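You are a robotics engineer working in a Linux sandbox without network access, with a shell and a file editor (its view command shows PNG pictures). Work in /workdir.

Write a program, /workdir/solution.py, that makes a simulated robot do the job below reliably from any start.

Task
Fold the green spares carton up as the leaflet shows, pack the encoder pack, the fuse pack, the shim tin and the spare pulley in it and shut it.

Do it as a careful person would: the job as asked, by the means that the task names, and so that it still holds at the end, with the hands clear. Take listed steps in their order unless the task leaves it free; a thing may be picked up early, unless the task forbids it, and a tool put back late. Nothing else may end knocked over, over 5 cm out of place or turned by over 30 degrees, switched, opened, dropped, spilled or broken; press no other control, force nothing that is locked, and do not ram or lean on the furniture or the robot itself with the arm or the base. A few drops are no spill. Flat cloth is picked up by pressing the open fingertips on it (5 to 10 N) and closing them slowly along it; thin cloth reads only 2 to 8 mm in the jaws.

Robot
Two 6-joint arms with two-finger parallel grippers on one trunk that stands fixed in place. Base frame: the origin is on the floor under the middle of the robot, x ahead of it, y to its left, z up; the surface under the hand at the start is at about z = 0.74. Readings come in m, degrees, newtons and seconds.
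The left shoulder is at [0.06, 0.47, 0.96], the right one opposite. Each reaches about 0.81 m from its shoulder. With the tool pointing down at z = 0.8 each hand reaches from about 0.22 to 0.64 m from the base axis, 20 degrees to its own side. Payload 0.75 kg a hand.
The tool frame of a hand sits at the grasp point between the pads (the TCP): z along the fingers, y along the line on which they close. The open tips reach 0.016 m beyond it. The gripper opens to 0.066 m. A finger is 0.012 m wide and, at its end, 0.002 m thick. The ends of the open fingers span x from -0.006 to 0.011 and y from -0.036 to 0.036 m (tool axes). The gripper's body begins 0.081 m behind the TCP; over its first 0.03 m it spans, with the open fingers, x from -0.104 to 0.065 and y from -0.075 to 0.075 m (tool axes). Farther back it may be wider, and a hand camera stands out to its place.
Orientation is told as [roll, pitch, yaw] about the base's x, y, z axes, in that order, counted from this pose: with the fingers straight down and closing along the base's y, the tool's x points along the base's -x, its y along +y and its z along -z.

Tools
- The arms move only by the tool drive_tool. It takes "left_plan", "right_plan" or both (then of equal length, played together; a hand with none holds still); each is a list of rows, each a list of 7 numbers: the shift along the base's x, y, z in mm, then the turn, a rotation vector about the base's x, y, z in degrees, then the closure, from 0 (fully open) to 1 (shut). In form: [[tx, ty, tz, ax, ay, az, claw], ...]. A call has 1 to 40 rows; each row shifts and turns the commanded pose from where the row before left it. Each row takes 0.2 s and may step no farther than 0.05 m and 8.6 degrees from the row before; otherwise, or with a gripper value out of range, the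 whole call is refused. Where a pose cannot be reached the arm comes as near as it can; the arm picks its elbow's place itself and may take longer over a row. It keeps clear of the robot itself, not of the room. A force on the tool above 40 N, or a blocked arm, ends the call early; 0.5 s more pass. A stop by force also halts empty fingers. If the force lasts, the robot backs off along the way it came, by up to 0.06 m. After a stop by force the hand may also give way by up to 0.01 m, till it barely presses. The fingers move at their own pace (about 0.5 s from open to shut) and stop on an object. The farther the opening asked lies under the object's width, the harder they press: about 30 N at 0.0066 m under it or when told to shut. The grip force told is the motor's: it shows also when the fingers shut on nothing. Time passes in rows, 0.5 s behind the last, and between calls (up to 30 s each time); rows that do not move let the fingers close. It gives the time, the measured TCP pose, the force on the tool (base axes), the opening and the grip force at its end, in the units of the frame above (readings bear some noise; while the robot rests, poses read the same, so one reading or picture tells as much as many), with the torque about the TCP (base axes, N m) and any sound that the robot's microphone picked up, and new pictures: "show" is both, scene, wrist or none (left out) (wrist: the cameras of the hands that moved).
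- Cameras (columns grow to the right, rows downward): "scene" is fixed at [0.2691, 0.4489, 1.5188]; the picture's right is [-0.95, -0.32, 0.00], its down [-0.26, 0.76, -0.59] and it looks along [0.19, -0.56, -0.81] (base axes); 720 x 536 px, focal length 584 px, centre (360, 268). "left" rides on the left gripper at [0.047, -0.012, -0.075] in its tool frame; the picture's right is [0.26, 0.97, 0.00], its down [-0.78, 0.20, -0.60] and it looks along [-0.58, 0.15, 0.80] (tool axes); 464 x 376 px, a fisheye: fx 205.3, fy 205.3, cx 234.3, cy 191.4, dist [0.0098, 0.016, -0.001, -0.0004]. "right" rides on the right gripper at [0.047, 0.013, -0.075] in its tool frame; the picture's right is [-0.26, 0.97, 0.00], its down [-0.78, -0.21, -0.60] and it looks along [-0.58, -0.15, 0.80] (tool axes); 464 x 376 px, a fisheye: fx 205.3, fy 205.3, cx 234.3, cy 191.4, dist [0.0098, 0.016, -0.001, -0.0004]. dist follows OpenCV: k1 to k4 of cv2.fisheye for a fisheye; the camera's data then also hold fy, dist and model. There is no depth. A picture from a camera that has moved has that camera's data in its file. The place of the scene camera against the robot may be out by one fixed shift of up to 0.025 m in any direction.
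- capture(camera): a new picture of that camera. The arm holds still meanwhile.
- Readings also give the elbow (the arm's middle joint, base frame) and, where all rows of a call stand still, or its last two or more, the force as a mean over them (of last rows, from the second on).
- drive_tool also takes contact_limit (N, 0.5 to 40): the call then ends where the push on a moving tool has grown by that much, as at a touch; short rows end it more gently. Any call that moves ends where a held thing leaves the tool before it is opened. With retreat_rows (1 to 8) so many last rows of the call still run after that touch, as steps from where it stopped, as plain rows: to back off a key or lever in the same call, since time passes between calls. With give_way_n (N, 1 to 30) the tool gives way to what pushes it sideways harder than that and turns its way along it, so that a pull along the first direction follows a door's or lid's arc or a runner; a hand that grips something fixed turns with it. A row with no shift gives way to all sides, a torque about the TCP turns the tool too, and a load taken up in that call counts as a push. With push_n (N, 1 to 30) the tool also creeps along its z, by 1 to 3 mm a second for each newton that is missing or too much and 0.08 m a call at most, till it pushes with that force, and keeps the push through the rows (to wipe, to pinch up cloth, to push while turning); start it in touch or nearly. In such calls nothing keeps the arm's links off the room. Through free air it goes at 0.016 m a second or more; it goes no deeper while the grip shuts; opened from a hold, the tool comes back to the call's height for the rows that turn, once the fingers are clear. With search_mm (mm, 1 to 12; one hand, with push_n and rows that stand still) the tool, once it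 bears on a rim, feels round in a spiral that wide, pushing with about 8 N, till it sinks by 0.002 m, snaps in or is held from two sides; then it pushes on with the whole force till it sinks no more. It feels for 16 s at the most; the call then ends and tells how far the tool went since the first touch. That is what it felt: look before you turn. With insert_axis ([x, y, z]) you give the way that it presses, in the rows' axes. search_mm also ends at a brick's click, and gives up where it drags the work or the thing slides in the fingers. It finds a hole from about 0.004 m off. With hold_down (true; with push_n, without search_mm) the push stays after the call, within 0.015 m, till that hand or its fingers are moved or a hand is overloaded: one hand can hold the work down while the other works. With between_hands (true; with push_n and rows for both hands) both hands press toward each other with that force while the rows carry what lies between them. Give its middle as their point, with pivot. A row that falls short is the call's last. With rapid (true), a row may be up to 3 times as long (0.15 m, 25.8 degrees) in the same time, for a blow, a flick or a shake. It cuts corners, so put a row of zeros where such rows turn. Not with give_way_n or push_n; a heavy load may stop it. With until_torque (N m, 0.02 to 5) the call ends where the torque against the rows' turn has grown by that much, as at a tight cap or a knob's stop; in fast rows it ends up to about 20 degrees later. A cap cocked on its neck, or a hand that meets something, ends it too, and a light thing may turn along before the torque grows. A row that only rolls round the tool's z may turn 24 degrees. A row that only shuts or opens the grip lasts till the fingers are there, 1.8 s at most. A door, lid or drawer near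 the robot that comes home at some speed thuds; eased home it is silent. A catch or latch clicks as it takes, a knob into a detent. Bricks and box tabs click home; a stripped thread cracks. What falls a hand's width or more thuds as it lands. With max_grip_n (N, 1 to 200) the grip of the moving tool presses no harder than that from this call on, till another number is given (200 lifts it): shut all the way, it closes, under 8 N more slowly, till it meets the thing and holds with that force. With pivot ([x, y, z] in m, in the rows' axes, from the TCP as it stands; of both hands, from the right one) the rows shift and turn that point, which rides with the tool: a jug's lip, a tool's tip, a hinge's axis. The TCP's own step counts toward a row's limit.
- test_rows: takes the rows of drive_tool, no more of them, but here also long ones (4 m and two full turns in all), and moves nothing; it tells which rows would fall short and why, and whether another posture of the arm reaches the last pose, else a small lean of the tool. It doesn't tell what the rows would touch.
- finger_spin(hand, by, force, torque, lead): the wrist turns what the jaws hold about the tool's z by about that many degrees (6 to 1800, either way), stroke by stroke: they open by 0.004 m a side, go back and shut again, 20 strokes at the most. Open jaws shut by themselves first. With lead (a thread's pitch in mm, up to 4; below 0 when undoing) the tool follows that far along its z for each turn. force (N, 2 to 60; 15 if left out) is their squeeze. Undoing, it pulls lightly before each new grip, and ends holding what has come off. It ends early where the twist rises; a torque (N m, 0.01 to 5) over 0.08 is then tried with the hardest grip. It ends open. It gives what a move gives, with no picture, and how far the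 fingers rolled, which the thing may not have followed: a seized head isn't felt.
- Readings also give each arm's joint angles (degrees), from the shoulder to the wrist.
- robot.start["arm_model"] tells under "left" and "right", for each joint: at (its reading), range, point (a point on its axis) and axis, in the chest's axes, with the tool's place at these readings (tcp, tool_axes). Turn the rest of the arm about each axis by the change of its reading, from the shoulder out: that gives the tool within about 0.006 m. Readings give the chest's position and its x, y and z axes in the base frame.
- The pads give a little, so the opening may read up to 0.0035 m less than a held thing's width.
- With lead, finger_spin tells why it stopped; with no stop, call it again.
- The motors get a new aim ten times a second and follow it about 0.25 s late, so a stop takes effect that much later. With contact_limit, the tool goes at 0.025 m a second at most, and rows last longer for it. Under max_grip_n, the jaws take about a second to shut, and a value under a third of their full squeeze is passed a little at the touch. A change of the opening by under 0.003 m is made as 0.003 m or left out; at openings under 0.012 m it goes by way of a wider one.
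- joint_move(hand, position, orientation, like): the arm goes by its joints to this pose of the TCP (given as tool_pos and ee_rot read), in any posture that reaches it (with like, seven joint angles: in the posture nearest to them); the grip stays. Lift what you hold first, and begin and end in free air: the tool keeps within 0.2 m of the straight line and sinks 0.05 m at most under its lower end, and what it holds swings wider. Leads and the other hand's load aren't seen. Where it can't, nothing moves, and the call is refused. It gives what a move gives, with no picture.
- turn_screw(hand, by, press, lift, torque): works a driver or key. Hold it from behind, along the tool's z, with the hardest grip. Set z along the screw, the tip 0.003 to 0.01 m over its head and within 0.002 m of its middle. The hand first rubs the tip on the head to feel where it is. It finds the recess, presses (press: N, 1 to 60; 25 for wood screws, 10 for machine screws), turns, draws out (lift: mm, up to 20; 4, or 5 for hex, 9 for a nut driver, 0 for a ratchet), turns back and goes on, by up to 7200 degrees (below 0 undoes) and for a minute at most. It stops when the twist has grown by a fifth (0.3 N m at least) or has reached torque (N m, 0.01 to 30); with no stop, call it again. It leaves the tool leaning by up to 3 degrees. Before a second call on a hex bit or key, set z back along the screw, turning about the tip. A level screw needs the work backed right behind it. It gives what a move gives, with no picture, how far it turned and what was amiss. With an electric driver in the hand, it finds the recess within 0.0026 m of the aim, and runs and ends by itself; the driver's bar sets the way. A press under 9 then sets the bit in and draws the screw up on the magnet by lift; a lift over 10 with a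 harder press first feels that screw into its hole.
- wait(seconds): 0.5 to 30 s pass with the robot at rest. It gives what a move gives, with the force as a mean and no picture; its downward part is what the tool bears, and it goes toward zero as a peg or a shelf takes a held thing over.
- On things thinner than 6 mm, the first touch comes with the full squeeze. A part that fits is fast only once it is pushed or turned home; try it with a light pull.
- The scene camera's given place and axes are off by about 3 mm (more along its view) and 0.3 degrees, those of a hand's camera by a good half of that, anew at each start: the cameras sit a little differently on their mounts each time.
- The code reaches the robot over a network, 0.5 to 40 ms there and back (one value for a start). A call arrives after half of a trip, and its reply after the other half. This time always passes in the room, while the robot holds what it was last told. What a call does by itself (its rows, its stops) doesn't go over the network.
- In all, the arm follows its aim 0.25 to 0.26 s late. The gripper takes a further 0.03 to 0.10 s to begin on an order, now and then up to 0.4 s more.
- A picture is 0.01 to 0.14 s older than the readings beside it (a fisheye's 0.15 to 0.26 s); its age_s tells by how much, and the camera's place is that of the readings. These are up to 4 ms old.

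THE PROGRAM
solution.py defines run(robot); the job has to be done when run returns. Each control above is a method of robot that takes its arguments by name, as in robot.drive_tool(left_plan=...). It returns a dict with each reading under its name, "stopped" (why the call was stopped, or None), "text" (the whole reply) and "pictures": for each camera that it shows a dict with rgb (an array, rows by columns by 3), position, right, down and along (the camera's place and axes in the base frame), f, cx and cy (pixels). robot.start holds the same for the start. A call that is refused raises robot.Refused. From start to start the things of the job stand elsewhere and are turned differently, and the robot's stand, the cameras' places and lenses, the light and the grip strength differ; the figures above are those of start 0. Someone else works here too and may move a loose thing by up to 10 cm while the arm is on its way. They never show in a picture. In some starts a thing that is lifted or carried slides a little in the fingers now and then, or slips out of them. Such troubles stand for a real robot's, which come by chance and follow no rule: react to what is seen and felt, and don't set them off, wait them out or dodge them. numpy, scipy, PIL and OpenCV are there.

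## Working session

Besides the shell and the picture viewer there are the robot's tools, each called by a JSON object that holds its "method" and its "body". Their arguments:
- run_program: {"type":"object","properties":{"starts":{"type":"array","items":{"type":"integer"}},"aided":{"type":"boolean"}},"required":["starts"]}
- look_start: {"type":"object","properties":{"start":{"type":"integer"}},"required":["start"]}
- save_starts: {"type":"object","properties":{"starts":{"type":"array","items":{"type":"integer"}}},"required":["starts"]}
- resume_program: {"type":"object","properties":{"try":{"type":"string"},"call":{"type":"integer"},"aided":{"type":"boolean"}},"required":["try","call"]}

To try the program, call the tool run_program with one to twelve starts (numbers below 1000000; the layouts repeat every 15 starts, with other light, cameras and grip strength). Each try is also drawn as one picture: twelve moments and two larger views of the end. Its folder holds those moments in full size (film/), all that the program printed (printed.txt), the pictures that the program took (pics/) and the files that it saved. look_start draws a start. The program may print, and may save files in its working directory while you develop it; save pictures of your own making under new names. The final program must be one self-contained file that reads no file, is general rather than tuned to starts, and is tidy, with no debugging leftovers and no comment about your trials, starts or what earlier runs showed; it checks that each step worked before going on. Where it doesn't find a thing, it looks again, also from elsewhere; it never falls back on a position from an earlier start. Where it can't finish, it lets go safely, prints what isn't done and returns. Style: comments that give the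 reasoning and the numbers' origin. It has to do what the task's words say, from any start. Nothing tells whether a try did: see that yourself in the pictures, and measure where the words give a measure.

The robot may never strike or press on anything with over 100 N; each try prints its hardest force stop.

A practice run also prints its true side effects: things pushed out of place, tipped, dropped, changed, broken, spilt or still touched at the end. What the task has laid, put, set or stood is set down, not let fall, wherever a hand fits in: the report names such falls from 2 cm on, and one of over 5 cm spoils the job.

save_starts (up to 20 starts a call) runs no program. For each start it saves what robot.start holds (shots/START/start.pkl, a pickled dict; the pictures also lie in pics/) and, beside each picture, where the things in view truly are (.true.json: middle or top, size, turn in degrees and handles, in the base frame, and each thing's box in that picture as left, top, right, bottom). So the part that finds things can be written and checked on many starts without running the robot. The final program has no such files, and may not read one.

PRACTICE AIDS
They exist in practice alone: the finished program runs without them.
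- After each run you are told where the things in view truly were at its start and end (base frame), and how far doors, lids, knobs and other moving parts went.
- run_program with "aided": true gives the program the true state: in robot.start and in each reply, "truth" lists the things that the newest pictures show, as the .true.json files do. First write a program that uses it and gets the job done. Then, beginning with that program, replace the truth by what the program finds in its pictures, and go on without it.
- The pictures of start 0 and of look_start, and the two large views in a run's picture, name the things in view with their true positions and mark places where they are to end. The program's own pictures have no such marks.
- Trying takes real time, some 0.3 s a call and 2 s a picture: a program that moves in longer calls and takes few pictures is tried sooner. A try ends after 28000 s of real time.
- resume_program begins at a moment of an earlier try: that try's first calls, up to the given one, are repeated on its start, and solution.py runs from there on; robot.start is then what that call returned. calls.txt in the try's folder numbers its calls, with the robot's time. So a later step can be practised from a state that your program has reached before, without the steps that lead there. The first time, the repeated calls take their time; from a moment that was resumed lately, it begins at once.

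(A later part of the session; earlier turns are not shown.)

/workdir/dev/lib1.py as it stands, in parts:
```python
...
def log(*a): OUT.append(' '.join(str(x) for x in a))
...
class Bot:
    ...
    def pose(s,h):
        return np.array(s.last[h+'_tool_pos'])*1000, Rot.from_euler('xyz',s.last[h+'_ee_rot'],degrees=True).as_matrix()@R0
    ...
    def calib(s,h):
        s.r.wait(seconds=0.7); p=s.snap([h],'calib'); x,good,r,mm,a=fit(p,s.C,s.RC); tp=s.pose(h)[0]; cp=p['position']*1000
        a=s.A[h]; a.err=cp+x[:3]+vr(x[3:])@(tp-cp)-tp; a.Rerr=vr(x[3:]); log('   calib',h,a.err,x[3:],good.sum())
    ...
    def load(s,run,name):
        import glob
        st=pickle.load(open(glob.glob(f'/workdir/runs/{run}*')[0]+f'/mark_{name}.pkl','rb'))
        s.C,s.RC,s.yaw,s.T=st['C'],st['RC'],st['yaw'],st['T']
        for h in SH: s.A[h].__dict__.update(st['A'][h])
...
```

View /tmp/m.png

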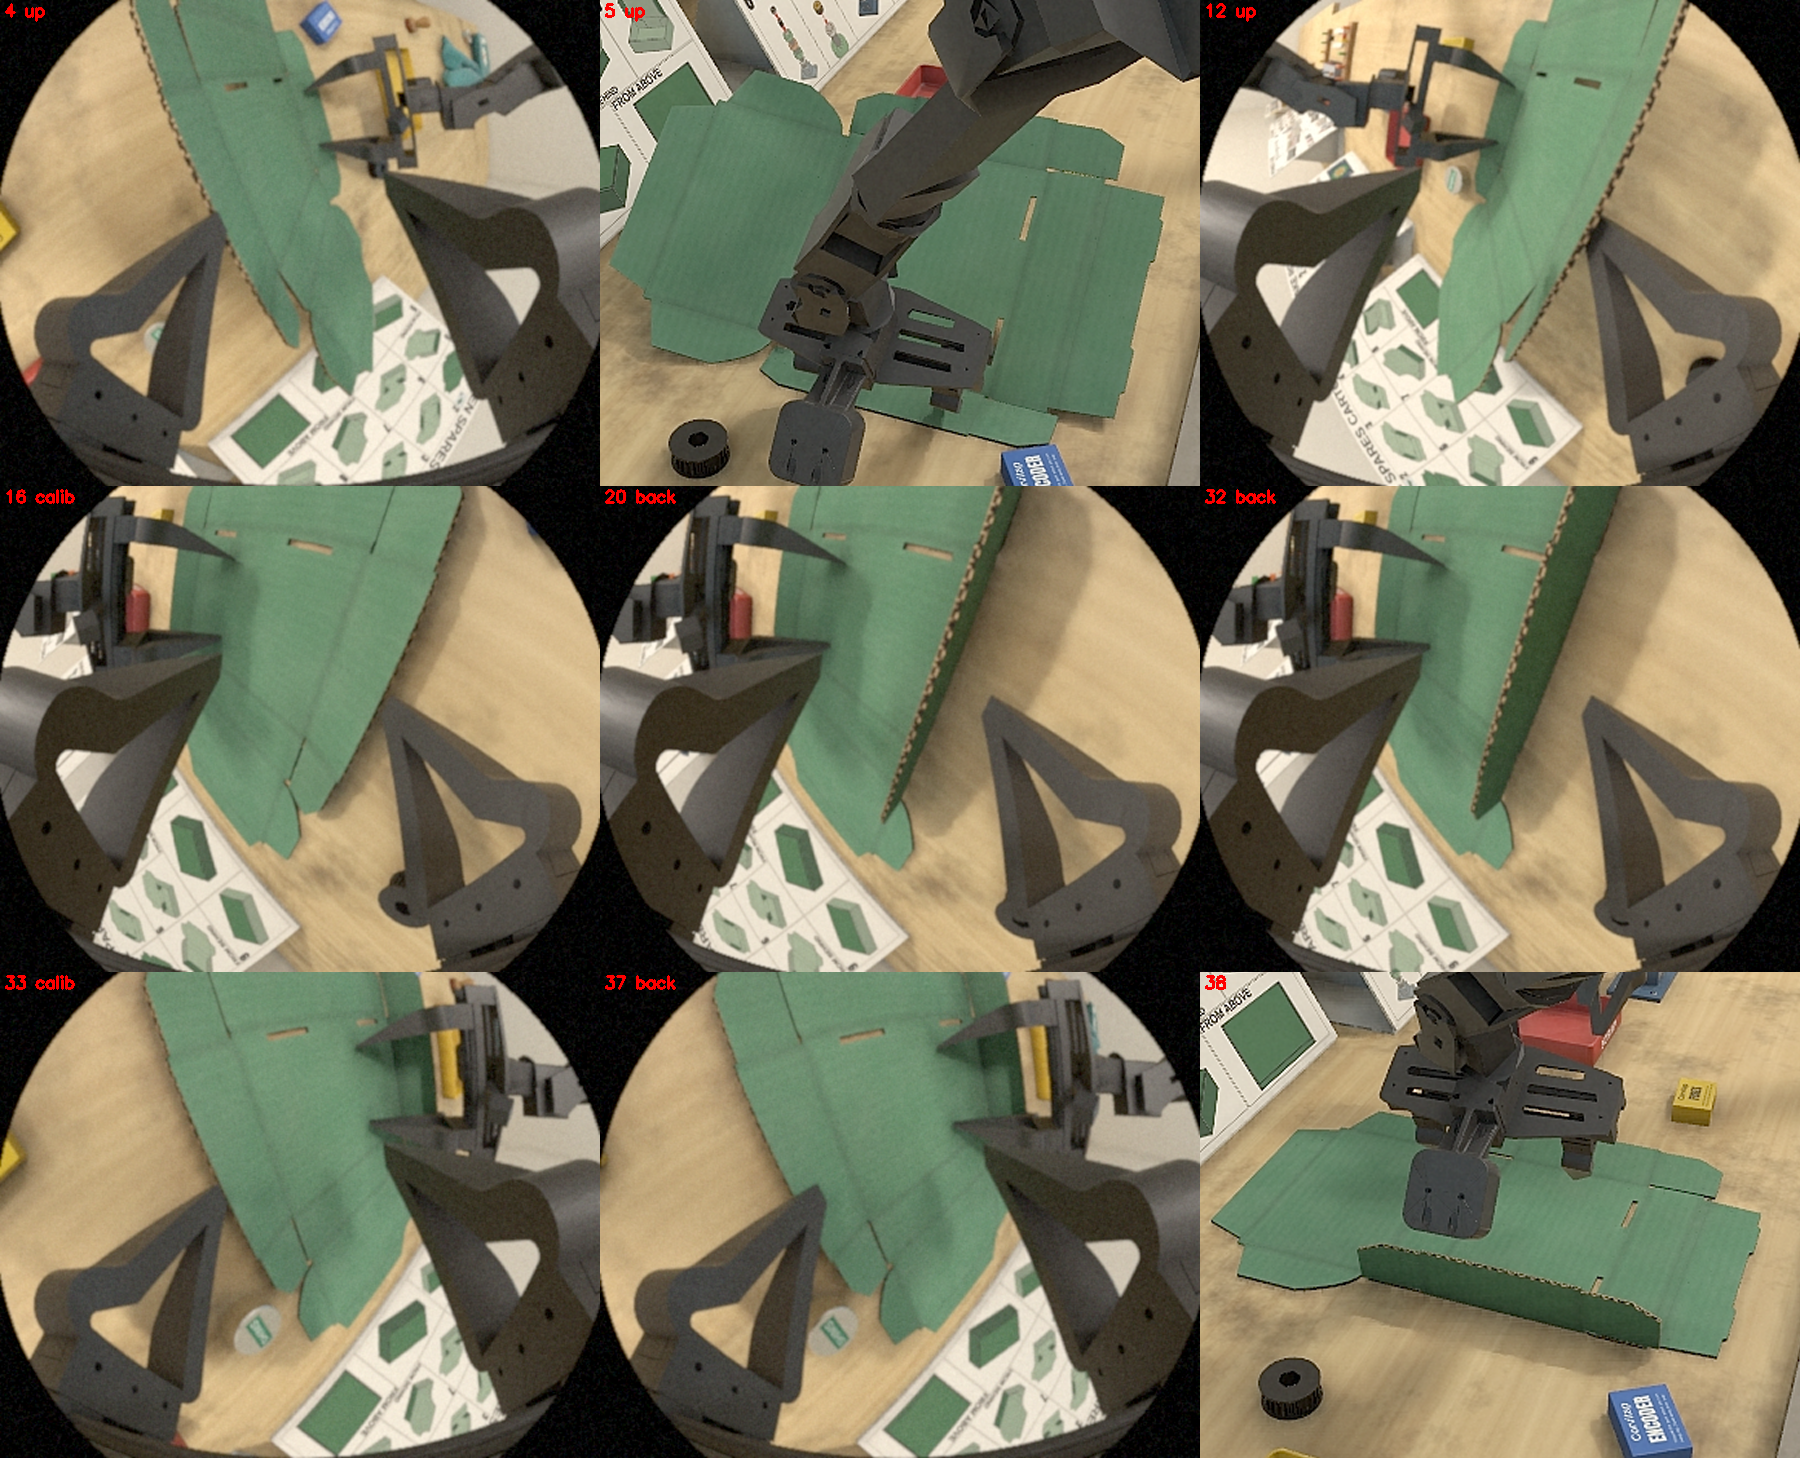

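```bash
cd /workdir; cat > dev/vis1.py <<'E'
import numpy as np, cv2
from scipy.spatial.transform import Rotation as Rot
def rv(R): return np.degrees(Rot.from_matrix(R).as_rotvec())
def vr(v):
    v=np.radians(np.array(v,float)); a=np.linalg.norm(v)
    if a<1e-12: return np.eye(3)
    x,y,z=v/a; K=np.array([[0,-z,y],[z,0,-x],[-y,x,0]])
    return np.eye(3)+np.sin(a)*K+(1-np.cos(a))*K@K
def rx(a): return vr([a,0,0])
def ry(a): return vr([0,a,0])
def rz(a): return vr([0,0,a])
def sind(a): return np.sin(np.radians(a))
def cosd(a): return np.cos(np.radians(a))
def mir(p): return [(u,-v) for u,v in p][::-1]
def sym(p): return p+mir(p)
side=[(-58.2,91.5),(58.2,91.5),(58.2,135.3),(-58.2,135.3)]
fe=[(-58.2,94.6),(-58.2,133.3),(-95,133.3),(-114.2,124.3),(-114.2,94.6)]
be=[(58.2,94.6),(108.2,94.6),(108.2,124.3),(90,133.3),(58.2,133.3)]
wing=[(110.5,87.3),(210.9,87.3),(197.3,123.5),(149.5,123.5),(135,116.2),(122,107.3),(114,98.3)]
PAN={'base':(None,None,None,sym([(-61.5,91.5),(61.5,91.5)])),
'ls':('base',(0,91.5),(1,0),side),'rs':('base',(0,-91.5),(-1,0),mir(side)),
'lfe':('ls',(-58.2,0),(0,1),fe),'rfe':('rs',(-58.2,0),(0,1),mir(fe)),
'lbe':('ls',(58.2,0),(0,-1),be),'rbe':('rs',(58.2,0),(0,-1),mir(be)),
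'fw':('base',(-61.5,0),(0,1),sym([(-104.5,93),(-61.5,93)])),
'wt':('fw',(-104.5,0),(0,1),sym([(-111.4,89.3),(-104.5,89.3)])),
'iw':('wt',(-111.4,0),(0,1),sym([(-152.8,32),(-156.1,34),(-156.1,68),(-152.8,70),(-152.8,87.7),(-111.4,89.3)])),
'bw':('base',(61.5,0),(0,-1),sym([(61.5,91.8),(104.8,91.8)])),
'l':('bw',(104.8,0),(0,-1),sym([(104.8,88.7),(218,88.7)])),
'llw':('l',(0,87.3),(1,0),wing),'rlw':('l',(0,-87.3),(-1,0),mir(wing)),
'tf':('l',(218,0),(0,-1),sym([(218,83.2),(252.8,72)]))}
NAMES=list(PAN); IDX={n:i for i,n in enumerate(NAMES)}
def frames(ang):
    out={'base':(np.eye(3),np.zeros(3))}
    for n in NAMES[1:]:
        par,h,ax,_=PAN[n]; R,t=out[par]; h=np.r_[h,1.5]; Q=vr(np.r_[ax,0]*ang[n]); out[n]=(R@Q,t+R@(h-Q@h))
    return np.array([out[n][0] for n in NAMES]),np.array([out[n][1] for n in NAMES])
def project(p,P):
    d=P-p['position']*1000; x,y,z=d@p['right'],d@p['down'],d@p['along']
    if p.get('model')=='fisheye':
        r=np.hypot(x,y)+1e-9; t=np.arctan2(r,z); k=p['dist']; t2=np.minimum(t*t,3)
        s=t*(1+t2*(k[0]+t2*(k[1]+t2*(k[2]+t2*k[3]))))/r
    else: s=1/np.maximum(z,1)
    return np.stack([x*s*p['f']+p['cx'],y*s*p['f']+p['cy']],-1)
def moved(p,x,about=None):
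    R=vr(x[3:]); q=dict(p); c=p['position']*1000; about=c if about is None else about
    q['position']=(about+R@(c-about)+x[:3])/1000
    for k in ('right','down','along'): q[k]=R@p[k]
    return q
def blank():
    lab=np.full((600,900),-1,'i2')
    for n in NAMES[::-1]:
        m=np.zeros(lab.shape,'u1'); cv2.fillPoly(m,[np.round((np.array(PAN[n][3])+[180,150])*32).astype('i4')],1,shift=4); lab[m>0]=IDX[n]
    P,N,I=[],[],[]
    for n in NAMES:
        poly=np.array(PAN[n][3],float); nxt=np.roll(poly,-1,0); sg=np.sign(np.sum(poly[:,0]*nxt[:,1]-poly[:,1]*nxt[:,0]))
        for A,B in zip(poly,nxt):
            L=np.linalg.norm(B-A); t=(B-A)/L; nr=np.array([t[1],-t[0]])*sg
            for s in np.arange(2.5,L-2,3):
                q=A+t*s; k=np.round((q+nr*0.9+[180,150])*2).astype(int)
                if lab[k[1],k[0]]<0: P.append(q); N.append(nr); I.append(IDX[n])
    for v in np.r_[np.arange(35,68,3),-np.arange(35,68,3)]:
        P+=[(-57.7,v),(-53,v)]; N+=[(1,0),(-1,0)]; I+=[0,0]
    return lab,np.array(P,float),np.c_[N,np.zeros(len(N))],np.array(I)
LAB,EP,EN,EI=blank()
def cast(R,t,eye,P):
    """distance (as a share of eye->P) to the nearest panel on each ray, and that panel"""
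    best=np.full(len(P),np.inf); who=np.full(len(P),-1)
    for i in range(len(NAMES)):
        e=R[i].T@(eye-t[i]); d=(P-eye)@R[i]; d[:,2]+=1e-9
        for z in (0,3):
            s=(z-e[2])/d[:,2]; k=np.round((e[:2]+s[:,None]*d[:,:2]+[180,150])*2).clip(0,[899,599]).astype(int)
            hit=(s>0)&(s<best)&(LAB[k[:,1],k[:,0]]==i); best[hit]=s[hit]; who[hit]=i
    return best,who
def sample(im,xy): return cv2.remap(im,xy[...,0].astype('f4').reshape(len(xy),-1),xy[...,1].astype('f4').reshape(len(xy),-1),cv2.INTER_LINEAR).reshape(xy.shape[:-1])
class View:
    def __init__(s,pic,about=None,x=None,sig=(3,3,3,1.5,1.5,1.5)):
        s.pic=pic; s.about=about; s.x0=np.zeros(6) if x is None else np.array(x,float); s.x=s.x0.copy(); s.sig=np.array(sig,float)
        im=cv2.GaussianBlur(pic['rgb'].astype('f4'),(0,0),0.8); tot=im.sum(2)
        s.lin=im[...,1]-im[...,0]; s.green=s.lin/(tot+30)
        s.level=np.median(s.green[s.green>0.06]) if (s.green>0.06).sum()>200 else 0.15
        warm=(im[...,0]-im[...,2])/(tot+30); ref=np.percentile(tot,80)
        dark=((s.green<0.35*s.level)&(tot<0.55*ref)&(warm<0.13)).astype('u1')
        dark=cv2.morphologyEx(dark,cv2.MORPH_OPEN,np.ones((5,5),'u1'))
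        s.free=(1-cv2.dilate(dark,np.ones((7,7),'u1'))).astype('f4'); s.free[:3]=s.free[-3:]=0; s.free[:,:3]=s.free[:,-3:]=0
    def cam(s,x=None): return moved(s.pic,s.x if x is None else x,s.about)
class Carton:
    def __init__(s,pose,ang=None):
        s.pose=np.array(pose,float); s.ang=dict(ang or {n:0. for n in NAMES[1:]})
    def copy(s): return Carton(s.pose,s.ang)
    def world(s):
        R,t=frames(s.ang); Q=rz(s.pose[2]); return Q@R,t@Q.T+[s.pose[0],s.pose[1],740]
    def edges(s,v,only=None):
        R,t=s.world(); cam=v.cam(); eye=cam['position']*1000
        k=np.arange(len(EI)) if only is None else np.flatnonzero(np.isin(EI,only)); I=EI[k]
        up=np.einsum('ij,ij->i',R[:,:,2],eye-t)>1.5
        L=np.c_[EP[k],3.*up[I]]; P=np.einsum('nij,nj->ni',R[I],L)+t[I]; N=np.einsum('nij,nj->ni',R[I],EN[k]); Z=R[I][:,:,2]*np.where(up[I],1,-1)[:,None]
        a=project(cam,P); tg=project(cam,P+np.cross(N,Z))-a; ln=np.linalg.norm(tg,axis=1)+1e-9; n=np.c_[tg[:,1],-tg[:,0]]/ln[:,None]
        face=((a-project(cam,P-N))*n).sum(1); n*=np.sign(face)[:,None]; cut=((project(cam,P-3*Z)-a)*n).sum(1)
        px=np.linalg.norm(P-eye,axis=1)/cam['f']
        d,_=cast(R,t,eye,P-1.2*N); side=np.cross(np.cross(N,Z),P-eye); side*=(np.sign((side*N).sum(1))/np.linalg.norm(side,axis=1))[:,None]
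        _,behind=cast(R,t,eye,P+side*(1.5*px+0.5)[:,None])
        ok=((1-d)*px*cam['f']<2)&(abs(face)*px>0.12)&((behind<0)|(cut>1.0))&(sample(v.free,a)>0.99)
        return dict(L=L[ok],I=I[ok],a=a[ok],n=n[ok],w=np.minimum(ln[ok]*1.5,1),k=k[ok])
    def score(s,v,only=None,tol=2):
        e=s.edges(v,only)
        if not len(e['I']): return e,np.zeros(0)
        return e,response(v,e,tol)[0].max(1)
def response(v,e,rg):
    o=np.arange(-rg-2,rg+2.01,0.5); S=e['a'][:,None]+e['n'][:,None]*o[None,:,None]
    G=sample(v.green,S); D=sample(v.lin,S); F=sample(v.free,S)
    drop=(G[:,:-8]-G[:,8:])/v.level
    ok=(G[:,:-8]>0.5*v.level)&(F[:,4:-4]>0.99)
    return np.clip(drop*1.5,0,1)*ok,(D[:,2:-6]-D[:,6:-2])*ok*(drop>0.3),o[4:-4]
def family(n): return [IDX[n]]+[i for m in NAMES[1:] if PAN[m][0]==n for i in family(m)]
def scan(c,views,n,span,step=3):
    best=None; a0=c.ang[n]; out=[]
    for a in np.arange(span[0],span[1]+.1,step):
        c.ang[n]=a; tot=0
        for v in views:
            e,r=c.score(v,family(n)); tot+=((r-0.4)*e['w']).sum()
        out.append((tot,a))
    c.ang[n]=max(out)[1] if max(out)[0]>2 else a0
    return out
def refine(c,views,sig,psig=(5,5,2),ranges=(16,10,6,4,3,2),skip=(),c0=None):
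    c0=c0 or c.copy(); free=list(sig); nf=len(free)
    S=np.r_[psig,[sig[n] for n in free],np.concatenate([v.sig for v in views])]
    def get(c,xs): return np.r_[c.pose,[c.ang[n] for n in free],np.concatenate(xs)]
    def put(z):
        c.pose=z[:3].copy(); c.ang.update(zip(free,z[3:3+nf]))
        for j,v in enumerate(views): v.x=z[3+nf+6*j:9+nf+6*j].copy()
    z0=get(c0,[v.x0 for v in views]); z=get(c,[v.x for v in views]); only=[i for i in range(len(NAMES)) if i not in skip]
    for rg in ranges:
        M=[]
        for v in views:
            e=c.edges(v,only)
            if len(e['I'])==0: M.append(None); continue
            _,D,o=response(v,e,rg); D=D*np.exp(-0.5*(o/(rg+1))**2) if rg>4 else D
            k=D.argmax(1); i=np.arange(len(k)); good=(D[i,k]>4)&(k>0)&(k<D.shape[1]-1); k=k.clip(1,D.shape[1]-2)
            y0,y1,y2=D[i,k-1],D[i,k],D[i,k+1]; d=o[k]+0.5*np.clip(0.5*(y0-y2)/np.minimum(y0-2*y1+y2,-1e-3),-.5,.5)
            e['tgt']=e['a']+e['n']*d[:,None]; e['good']=good; M.append(e)
        def res(z):
            put(z); R,t=c.world()
            return np.concatenate([np.zeros(0)]+[((e['tgt']-project(v.cam(),np.einsum('nij,nj->ni',R[e['I']],e['L'])+t[e['I']]))*e['n']).sum(1) for v,e in zip(views,M) if e])
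        w0=np.concatenate([np.zeros(0)]+[e['good']*e['w'] for e in M if e]); r=res(z)
        J=np.stack([(r-res(z+0.01*d))/0.01 for d in np.eye(len(z))],1)
        for it in range(4):
            w=w0/(1+(r/(0.3*rg))**2)**(1+(it>1))/max(1,0.25*rg)**2/2
            H=J.T@(J*w[:,None])+np.diag(S**-2.); z=z+np.linalg.solve(H,J.T@(w*r)-(z-z0)/S**2); r=res(z)
    return dict(zip(free,np.sqrt(np.diag(np.linalg.inv(H)))[3:3+nf])),M,r,w0
def draw(c,v,M=None,k=2):
    im=cv2.resize((255*(v.pic['rgb']/255.)**.7*(0.6+0.4*v.free[...,None])).astype('u1'),None,fx=k,fy=k,interpolation=cv2.INTER_CUBIC)
    e,r=c.score(v)
    for a,x in zip(e['a'],r): cv2.circle(im,tuple(np.round((a+.5)*k-.5).astype(int).tolist()),1,(0,0,255) if x>0.5 else (255,0,0),-1)
    return im
E
cat > dev/t5.py <<'E'
import sys,pickle,glob,time; sys.path.insert(0,'/workdir/dev')
from vis1 import *
np.set_printoptions(precision=1,suppress=True,linewidth=200)
L=pickle.load(open(glob.glob(f'/workdir/runs/{sys.argv[1]}*')[0]+'/log.pkl','rb')); want=[int(x) for x in sys.argv[2].split(',')]
ang={n:0. for n in NAMES[1:]}; pose=None; ims=[]
for i,e in enumerate(L):
    for t in e['truth'] or []:
        if t['name']=='green spares carton': pose=[t['centre'][0]*1000,t['centre'][1]*1000,t['yaw']+90]
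        elif 'now' in t and t['name'].startswith('green'): ang[''.join(w[0] for w in t['name'].split()[3:])]=t['now']
    if i not in want: continue
    t0=time.time(); h=e['cam']
    v=View(e['pic'],np.array(e['read'][h+'_tool_pos'])*1000,sig=(4,4,4,2,2,2)) if h!='scene' else View(e['pic'],sig=(15,15,15,.4,.4,.4))
    c=Carton(pose,ang); un=[n for n in ang if abs(ang[n])>3]
    for n in un: c.ang[n]+=np.random.uniform(-8,8)
    sd,M,r,w=refine(c,[v],{n:8 for n in un},psig=(1,1,.5),ranges=(20,14,10,6,4,3,2))
    print(i,h,v.x,'n',len(r),'good',int((w>0).sum()),'rms %.2f'%np.sqrt(np.median(r[w>0]**2)),' '.join(f'{n} {ang[n]:.0f}:{c.ang[n]:.1f}+-{sd[n]:.1f}' for n in un),'%.2fs'%(time.time()-t0))
    ims.append(cv2.resize(draw(c,v),(696,564),interpolation=cv2.INTER_AREA))
while len(ims)%3: ims.append(0*ims[0])
cv2.imwrite('/tmp/m.png',np.vstack([np.hstack(ims[i:i+3]) for i in range(0,len(ims),3)])[:,:,::-1])
E
python3 dev/t5.py 018 0,1,16,32,33,38
```

```text
0 right [-3.3  4.3  1.9  1.1  2.7  0.6] n 304 good 265 rms 0.16  0.08s
1 left [-2.9 -0.2 -4.8  1.7 -0.5 -1.7] n 158 good 153 rms 0.21  0.08s
16 left [-2.5 -1.6 -3.4  0.7  0.4 -1.8] n 260 good 217 rms 0.15 ls 18:15.6+-1.2 rs 13:15.3+-2.8 0.09s
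32 left [-2.6 -1.8 -3.7  0.9  0.1 -1.7] n 285 good 239 rms 0.23 ls 82:81.0+-0.7 rs 14:14.4+-2.6 0.09s
33 right [-1.8  4.6  1.8  1.6  2.8  0.8] n 245 good 213 rms 0.18 ls 82:81.8+-6.7 rs 14:11.4+-1.3 0.09s
38 scene [  1.4  11.5 -15.1  -0.3  -0.2  -0.1] n 364 good 349 rms 0.14 ls 82:79.9+-0.6 rs 14:13.3+-1.3 0.10s
```

View /tmp/m.png

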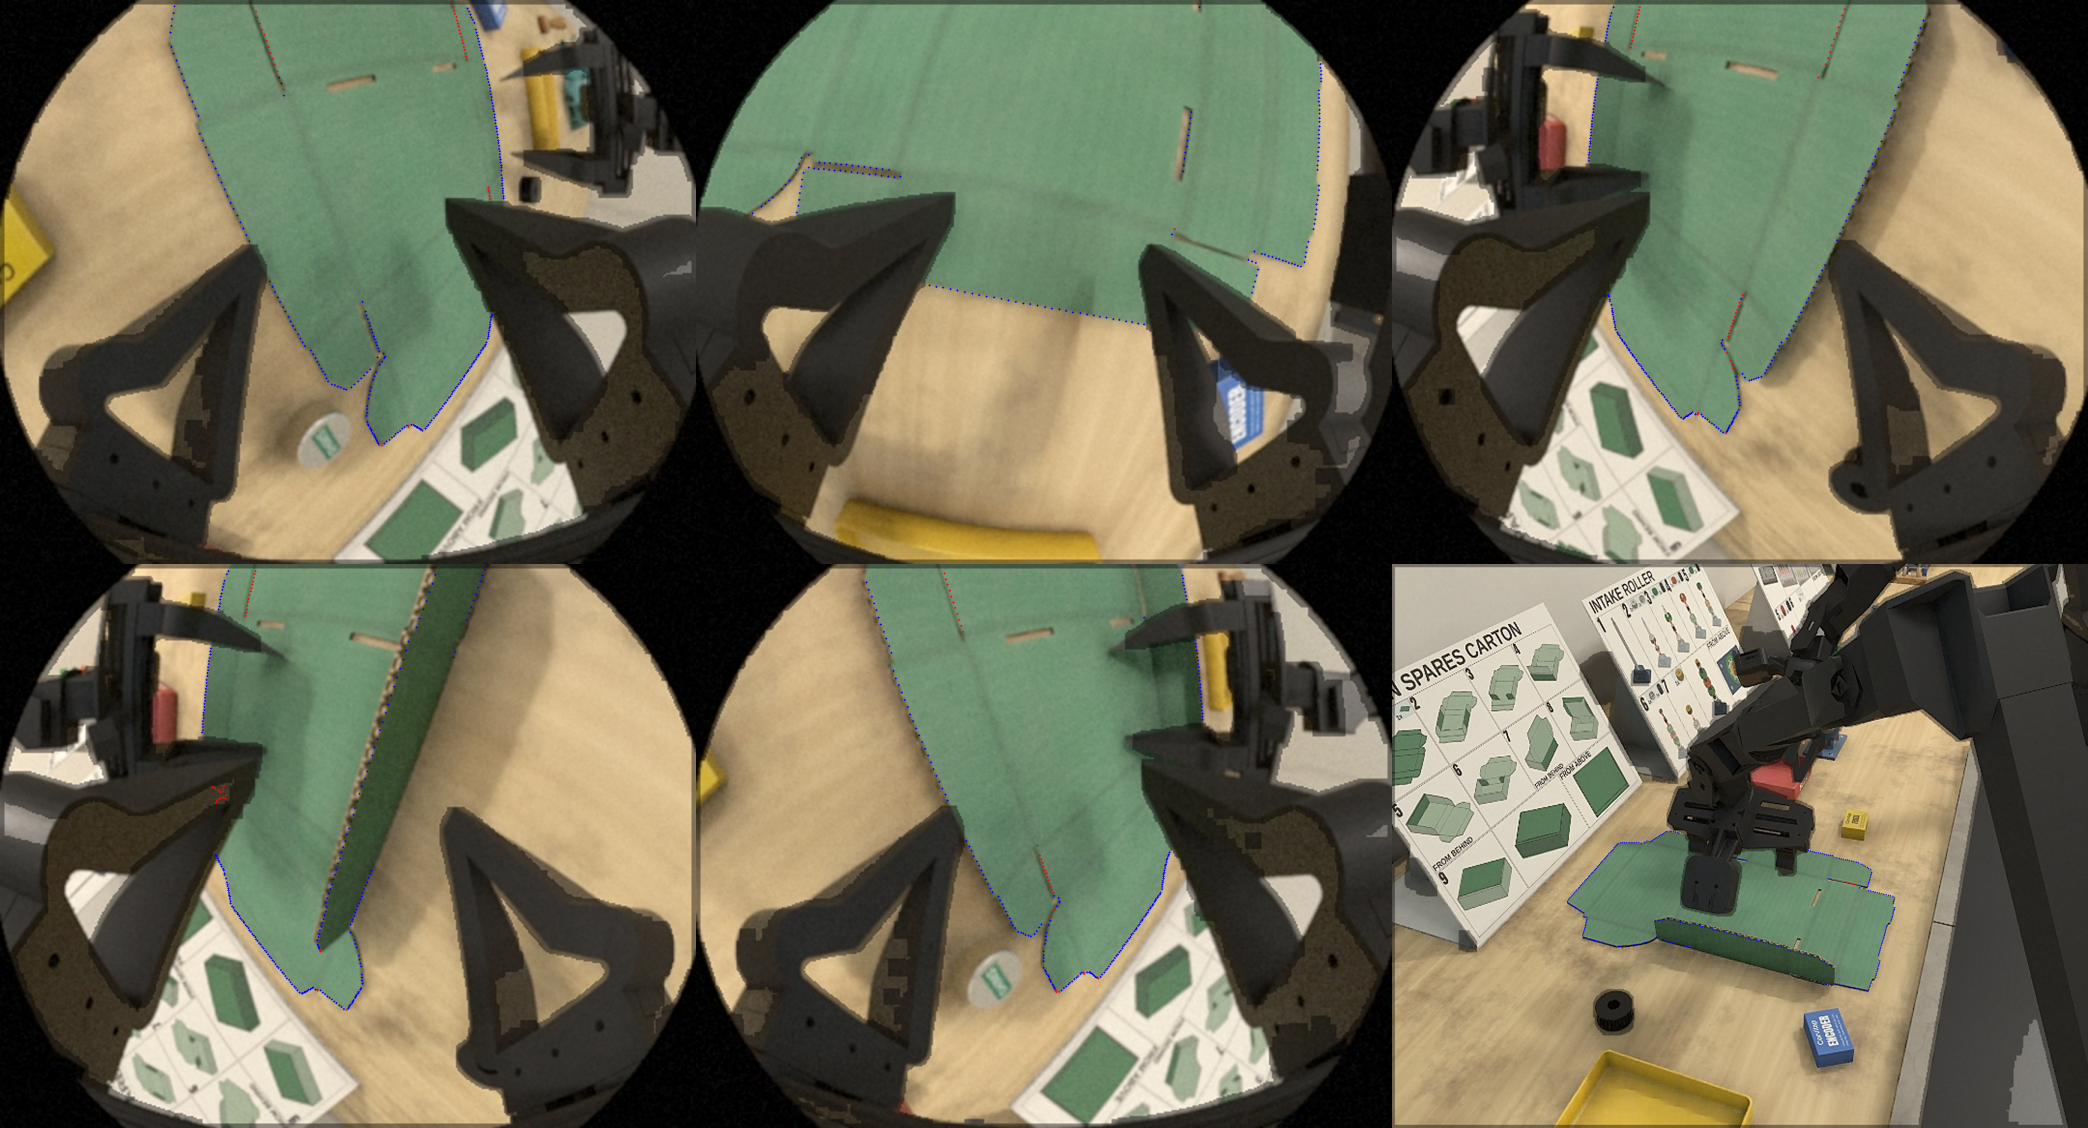

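```bash
cd /workdir
cat > dev/lay.py <<'E'
import json,glob,numpy as np
def layout(i):
    T={}
    for f in glob.glob(f'/workdir/shots/{i}/pics/*.true.json'):
        J=json.load(open(f)); J=J if isinstance(J,list) else J['things']
        for t in J: T[t['name']]=t
    return T
if __name__=='__main__':
  for i in range(15):
    T=layout(i); c=T['green spares carton']; C=np.array(c['centre'][:2])*1000; a=np.radians(c['yaw']+90); R=np.array([[np.cos(a),-np.sin(a)],[np.sin(a),np.cos(a)]])
    s=f"{i:2d} c {C[0]:.0f} {C[1]:4.0f} {c['yaw']+90:3.0f} |"
    for n in ('encoder pack','spare pulley','fuse pack','shim tin','yellow tray','red tray'):
        if n in T: p=np.array(T[n]['centre'][:2])*1000; q=R.T@(p-C); s+=f" {n[:3]} "+(f"({p[0]:.0f},{p[1]:.0f})" if 'tray' not in n else '')+f"[{q[0]:.0f},{q[1]:.0f}]"
    print(s)
E
python3 dev/lay.py
```

```text
 0 c 386   16  -6 | enc (357,216)[-50,196] spa (477,218)[69,210] fus (584,-201)[220,-195] shi (363,-150)[-6,-167]
 1 c 362   58  -5 | enc (614,195)[239,158] spa (265,320)[-119,253] fus (483,-164)[140,-211] shi (281,-130)[-64,-194]
 2 c 370  -52   4 | enc (397,135)[40,185] spa (280,263)[-68,321] fus (460,-243)[76,-197] shi (376,-342)[-14,-290]
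 3 c 353   15  -2 | enc (292,222)[-68,205] spa (528,197)[169,188] fus (490,-204)[145,-214] shi (343,-160)[-4,-175]
 4 c 369   91 -30 | enc (635,189)[181,218] spa (293,294)[-167,138] fus (323,-188)[100,-265] shi (294,-60)[11,-168] yel [-133,303]
 5 c 387   55 -20 | enc (444,228)[-6,182] spa (584,209)[132,212] fus (524,-185)[211,-179] shi (347,-206)[52,-259] yel [-74,255]
 6 c 389  121   2 | enc (413,320)[31,198] spa (489,302)[106,177] fus (472,-77)[76,-201] shi (308,-143)[-90,-261]
 7 c 378  119   0 | enc (292,309)[-86,190] spa (551,320)[173,201] fus (341,-165)[-37,-284] shi (561,-67)[183,-186] yel [27,301]
 8 c 360   66   2 | enc (380,245)[26,178] spa (497,239)[143,168] fus (467,-102)[101,-172] shi (394,-142)[27,-209] yel [56,302]
 9 c 354   25   4 | enc (384,191)[42,164] spa (567,194)[224,154] fus (431,-191)[62,-221] shi (293,-195)[-76,-215]
10 c 355   50   5 | enc (324,261)[-12,213] spa (477,261)[140,200] fus (270,-176)[-104,-218] shi (411,-112)[42,-166]
11 c 357   89  -8 | enc (456,271)[73,194] spa (311,277)[-72,180] fus (310,-125)[-17,-218] shi (336,-244)[26,-333] yel [8,285]
12 c 402  104  21 | enc (380,312)[54,202] spa (304,338)[-8,254] fus (536,-42)[73,-184] shi (340,-104)[-132,-172]
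13 c 401   -5   0 | enc (282,165)[-119,170] spa (508,212)[107,217] fus (343,-231)[-58,-226] shi (512,-162)[111,-157] yel [4,325]
14 c 374   15  -4 | enc (345,214)[-43,196] spa (634,177)[248,180] fus (414,-170)[53,-182] shi (313,-155)[-49,-174] yel [10,306]
```

```bash
cd /workdir; python3 - <<'E'
import sys,pickle; sys.path.insert(0,'dev')
from vis1 import *
ims=[]
for i in (5,13,2,8):
    p=pickle.load(open(f'shots/{i}/start.pkl','rb'))['pictures']['scene']; im=(255*(p['rgb']/255.)**.5).astype('u1').copy()
    print(i,p['position'])
    for x,z,col in ((205,740,(255,0,0)),(180,830,(0,255,0)),(140,830,(0,0,255))):
        a=project(p,np.array([[x,y,z] for y in range(-500,501,50)],float))
        for q in a: cv2.circle(im,tuple(int(v) for v in np.clip(q,-999,2000)),2,col,-1)
    ims.append(im)
cv2.imwrite('/tmp/m.png',np.vstack([np.hstack(ims[:2]),np.hstack(ims[2:])])[:,:,::-1])
E
```

```text
5 [ 0.27   -0.6281  1.3789]
13 [0.1854 0.6651 1.3096]
2 [-0.062  -0.3523  1.6492]
8 [-0.4497 -0.7574  1.8842]
```

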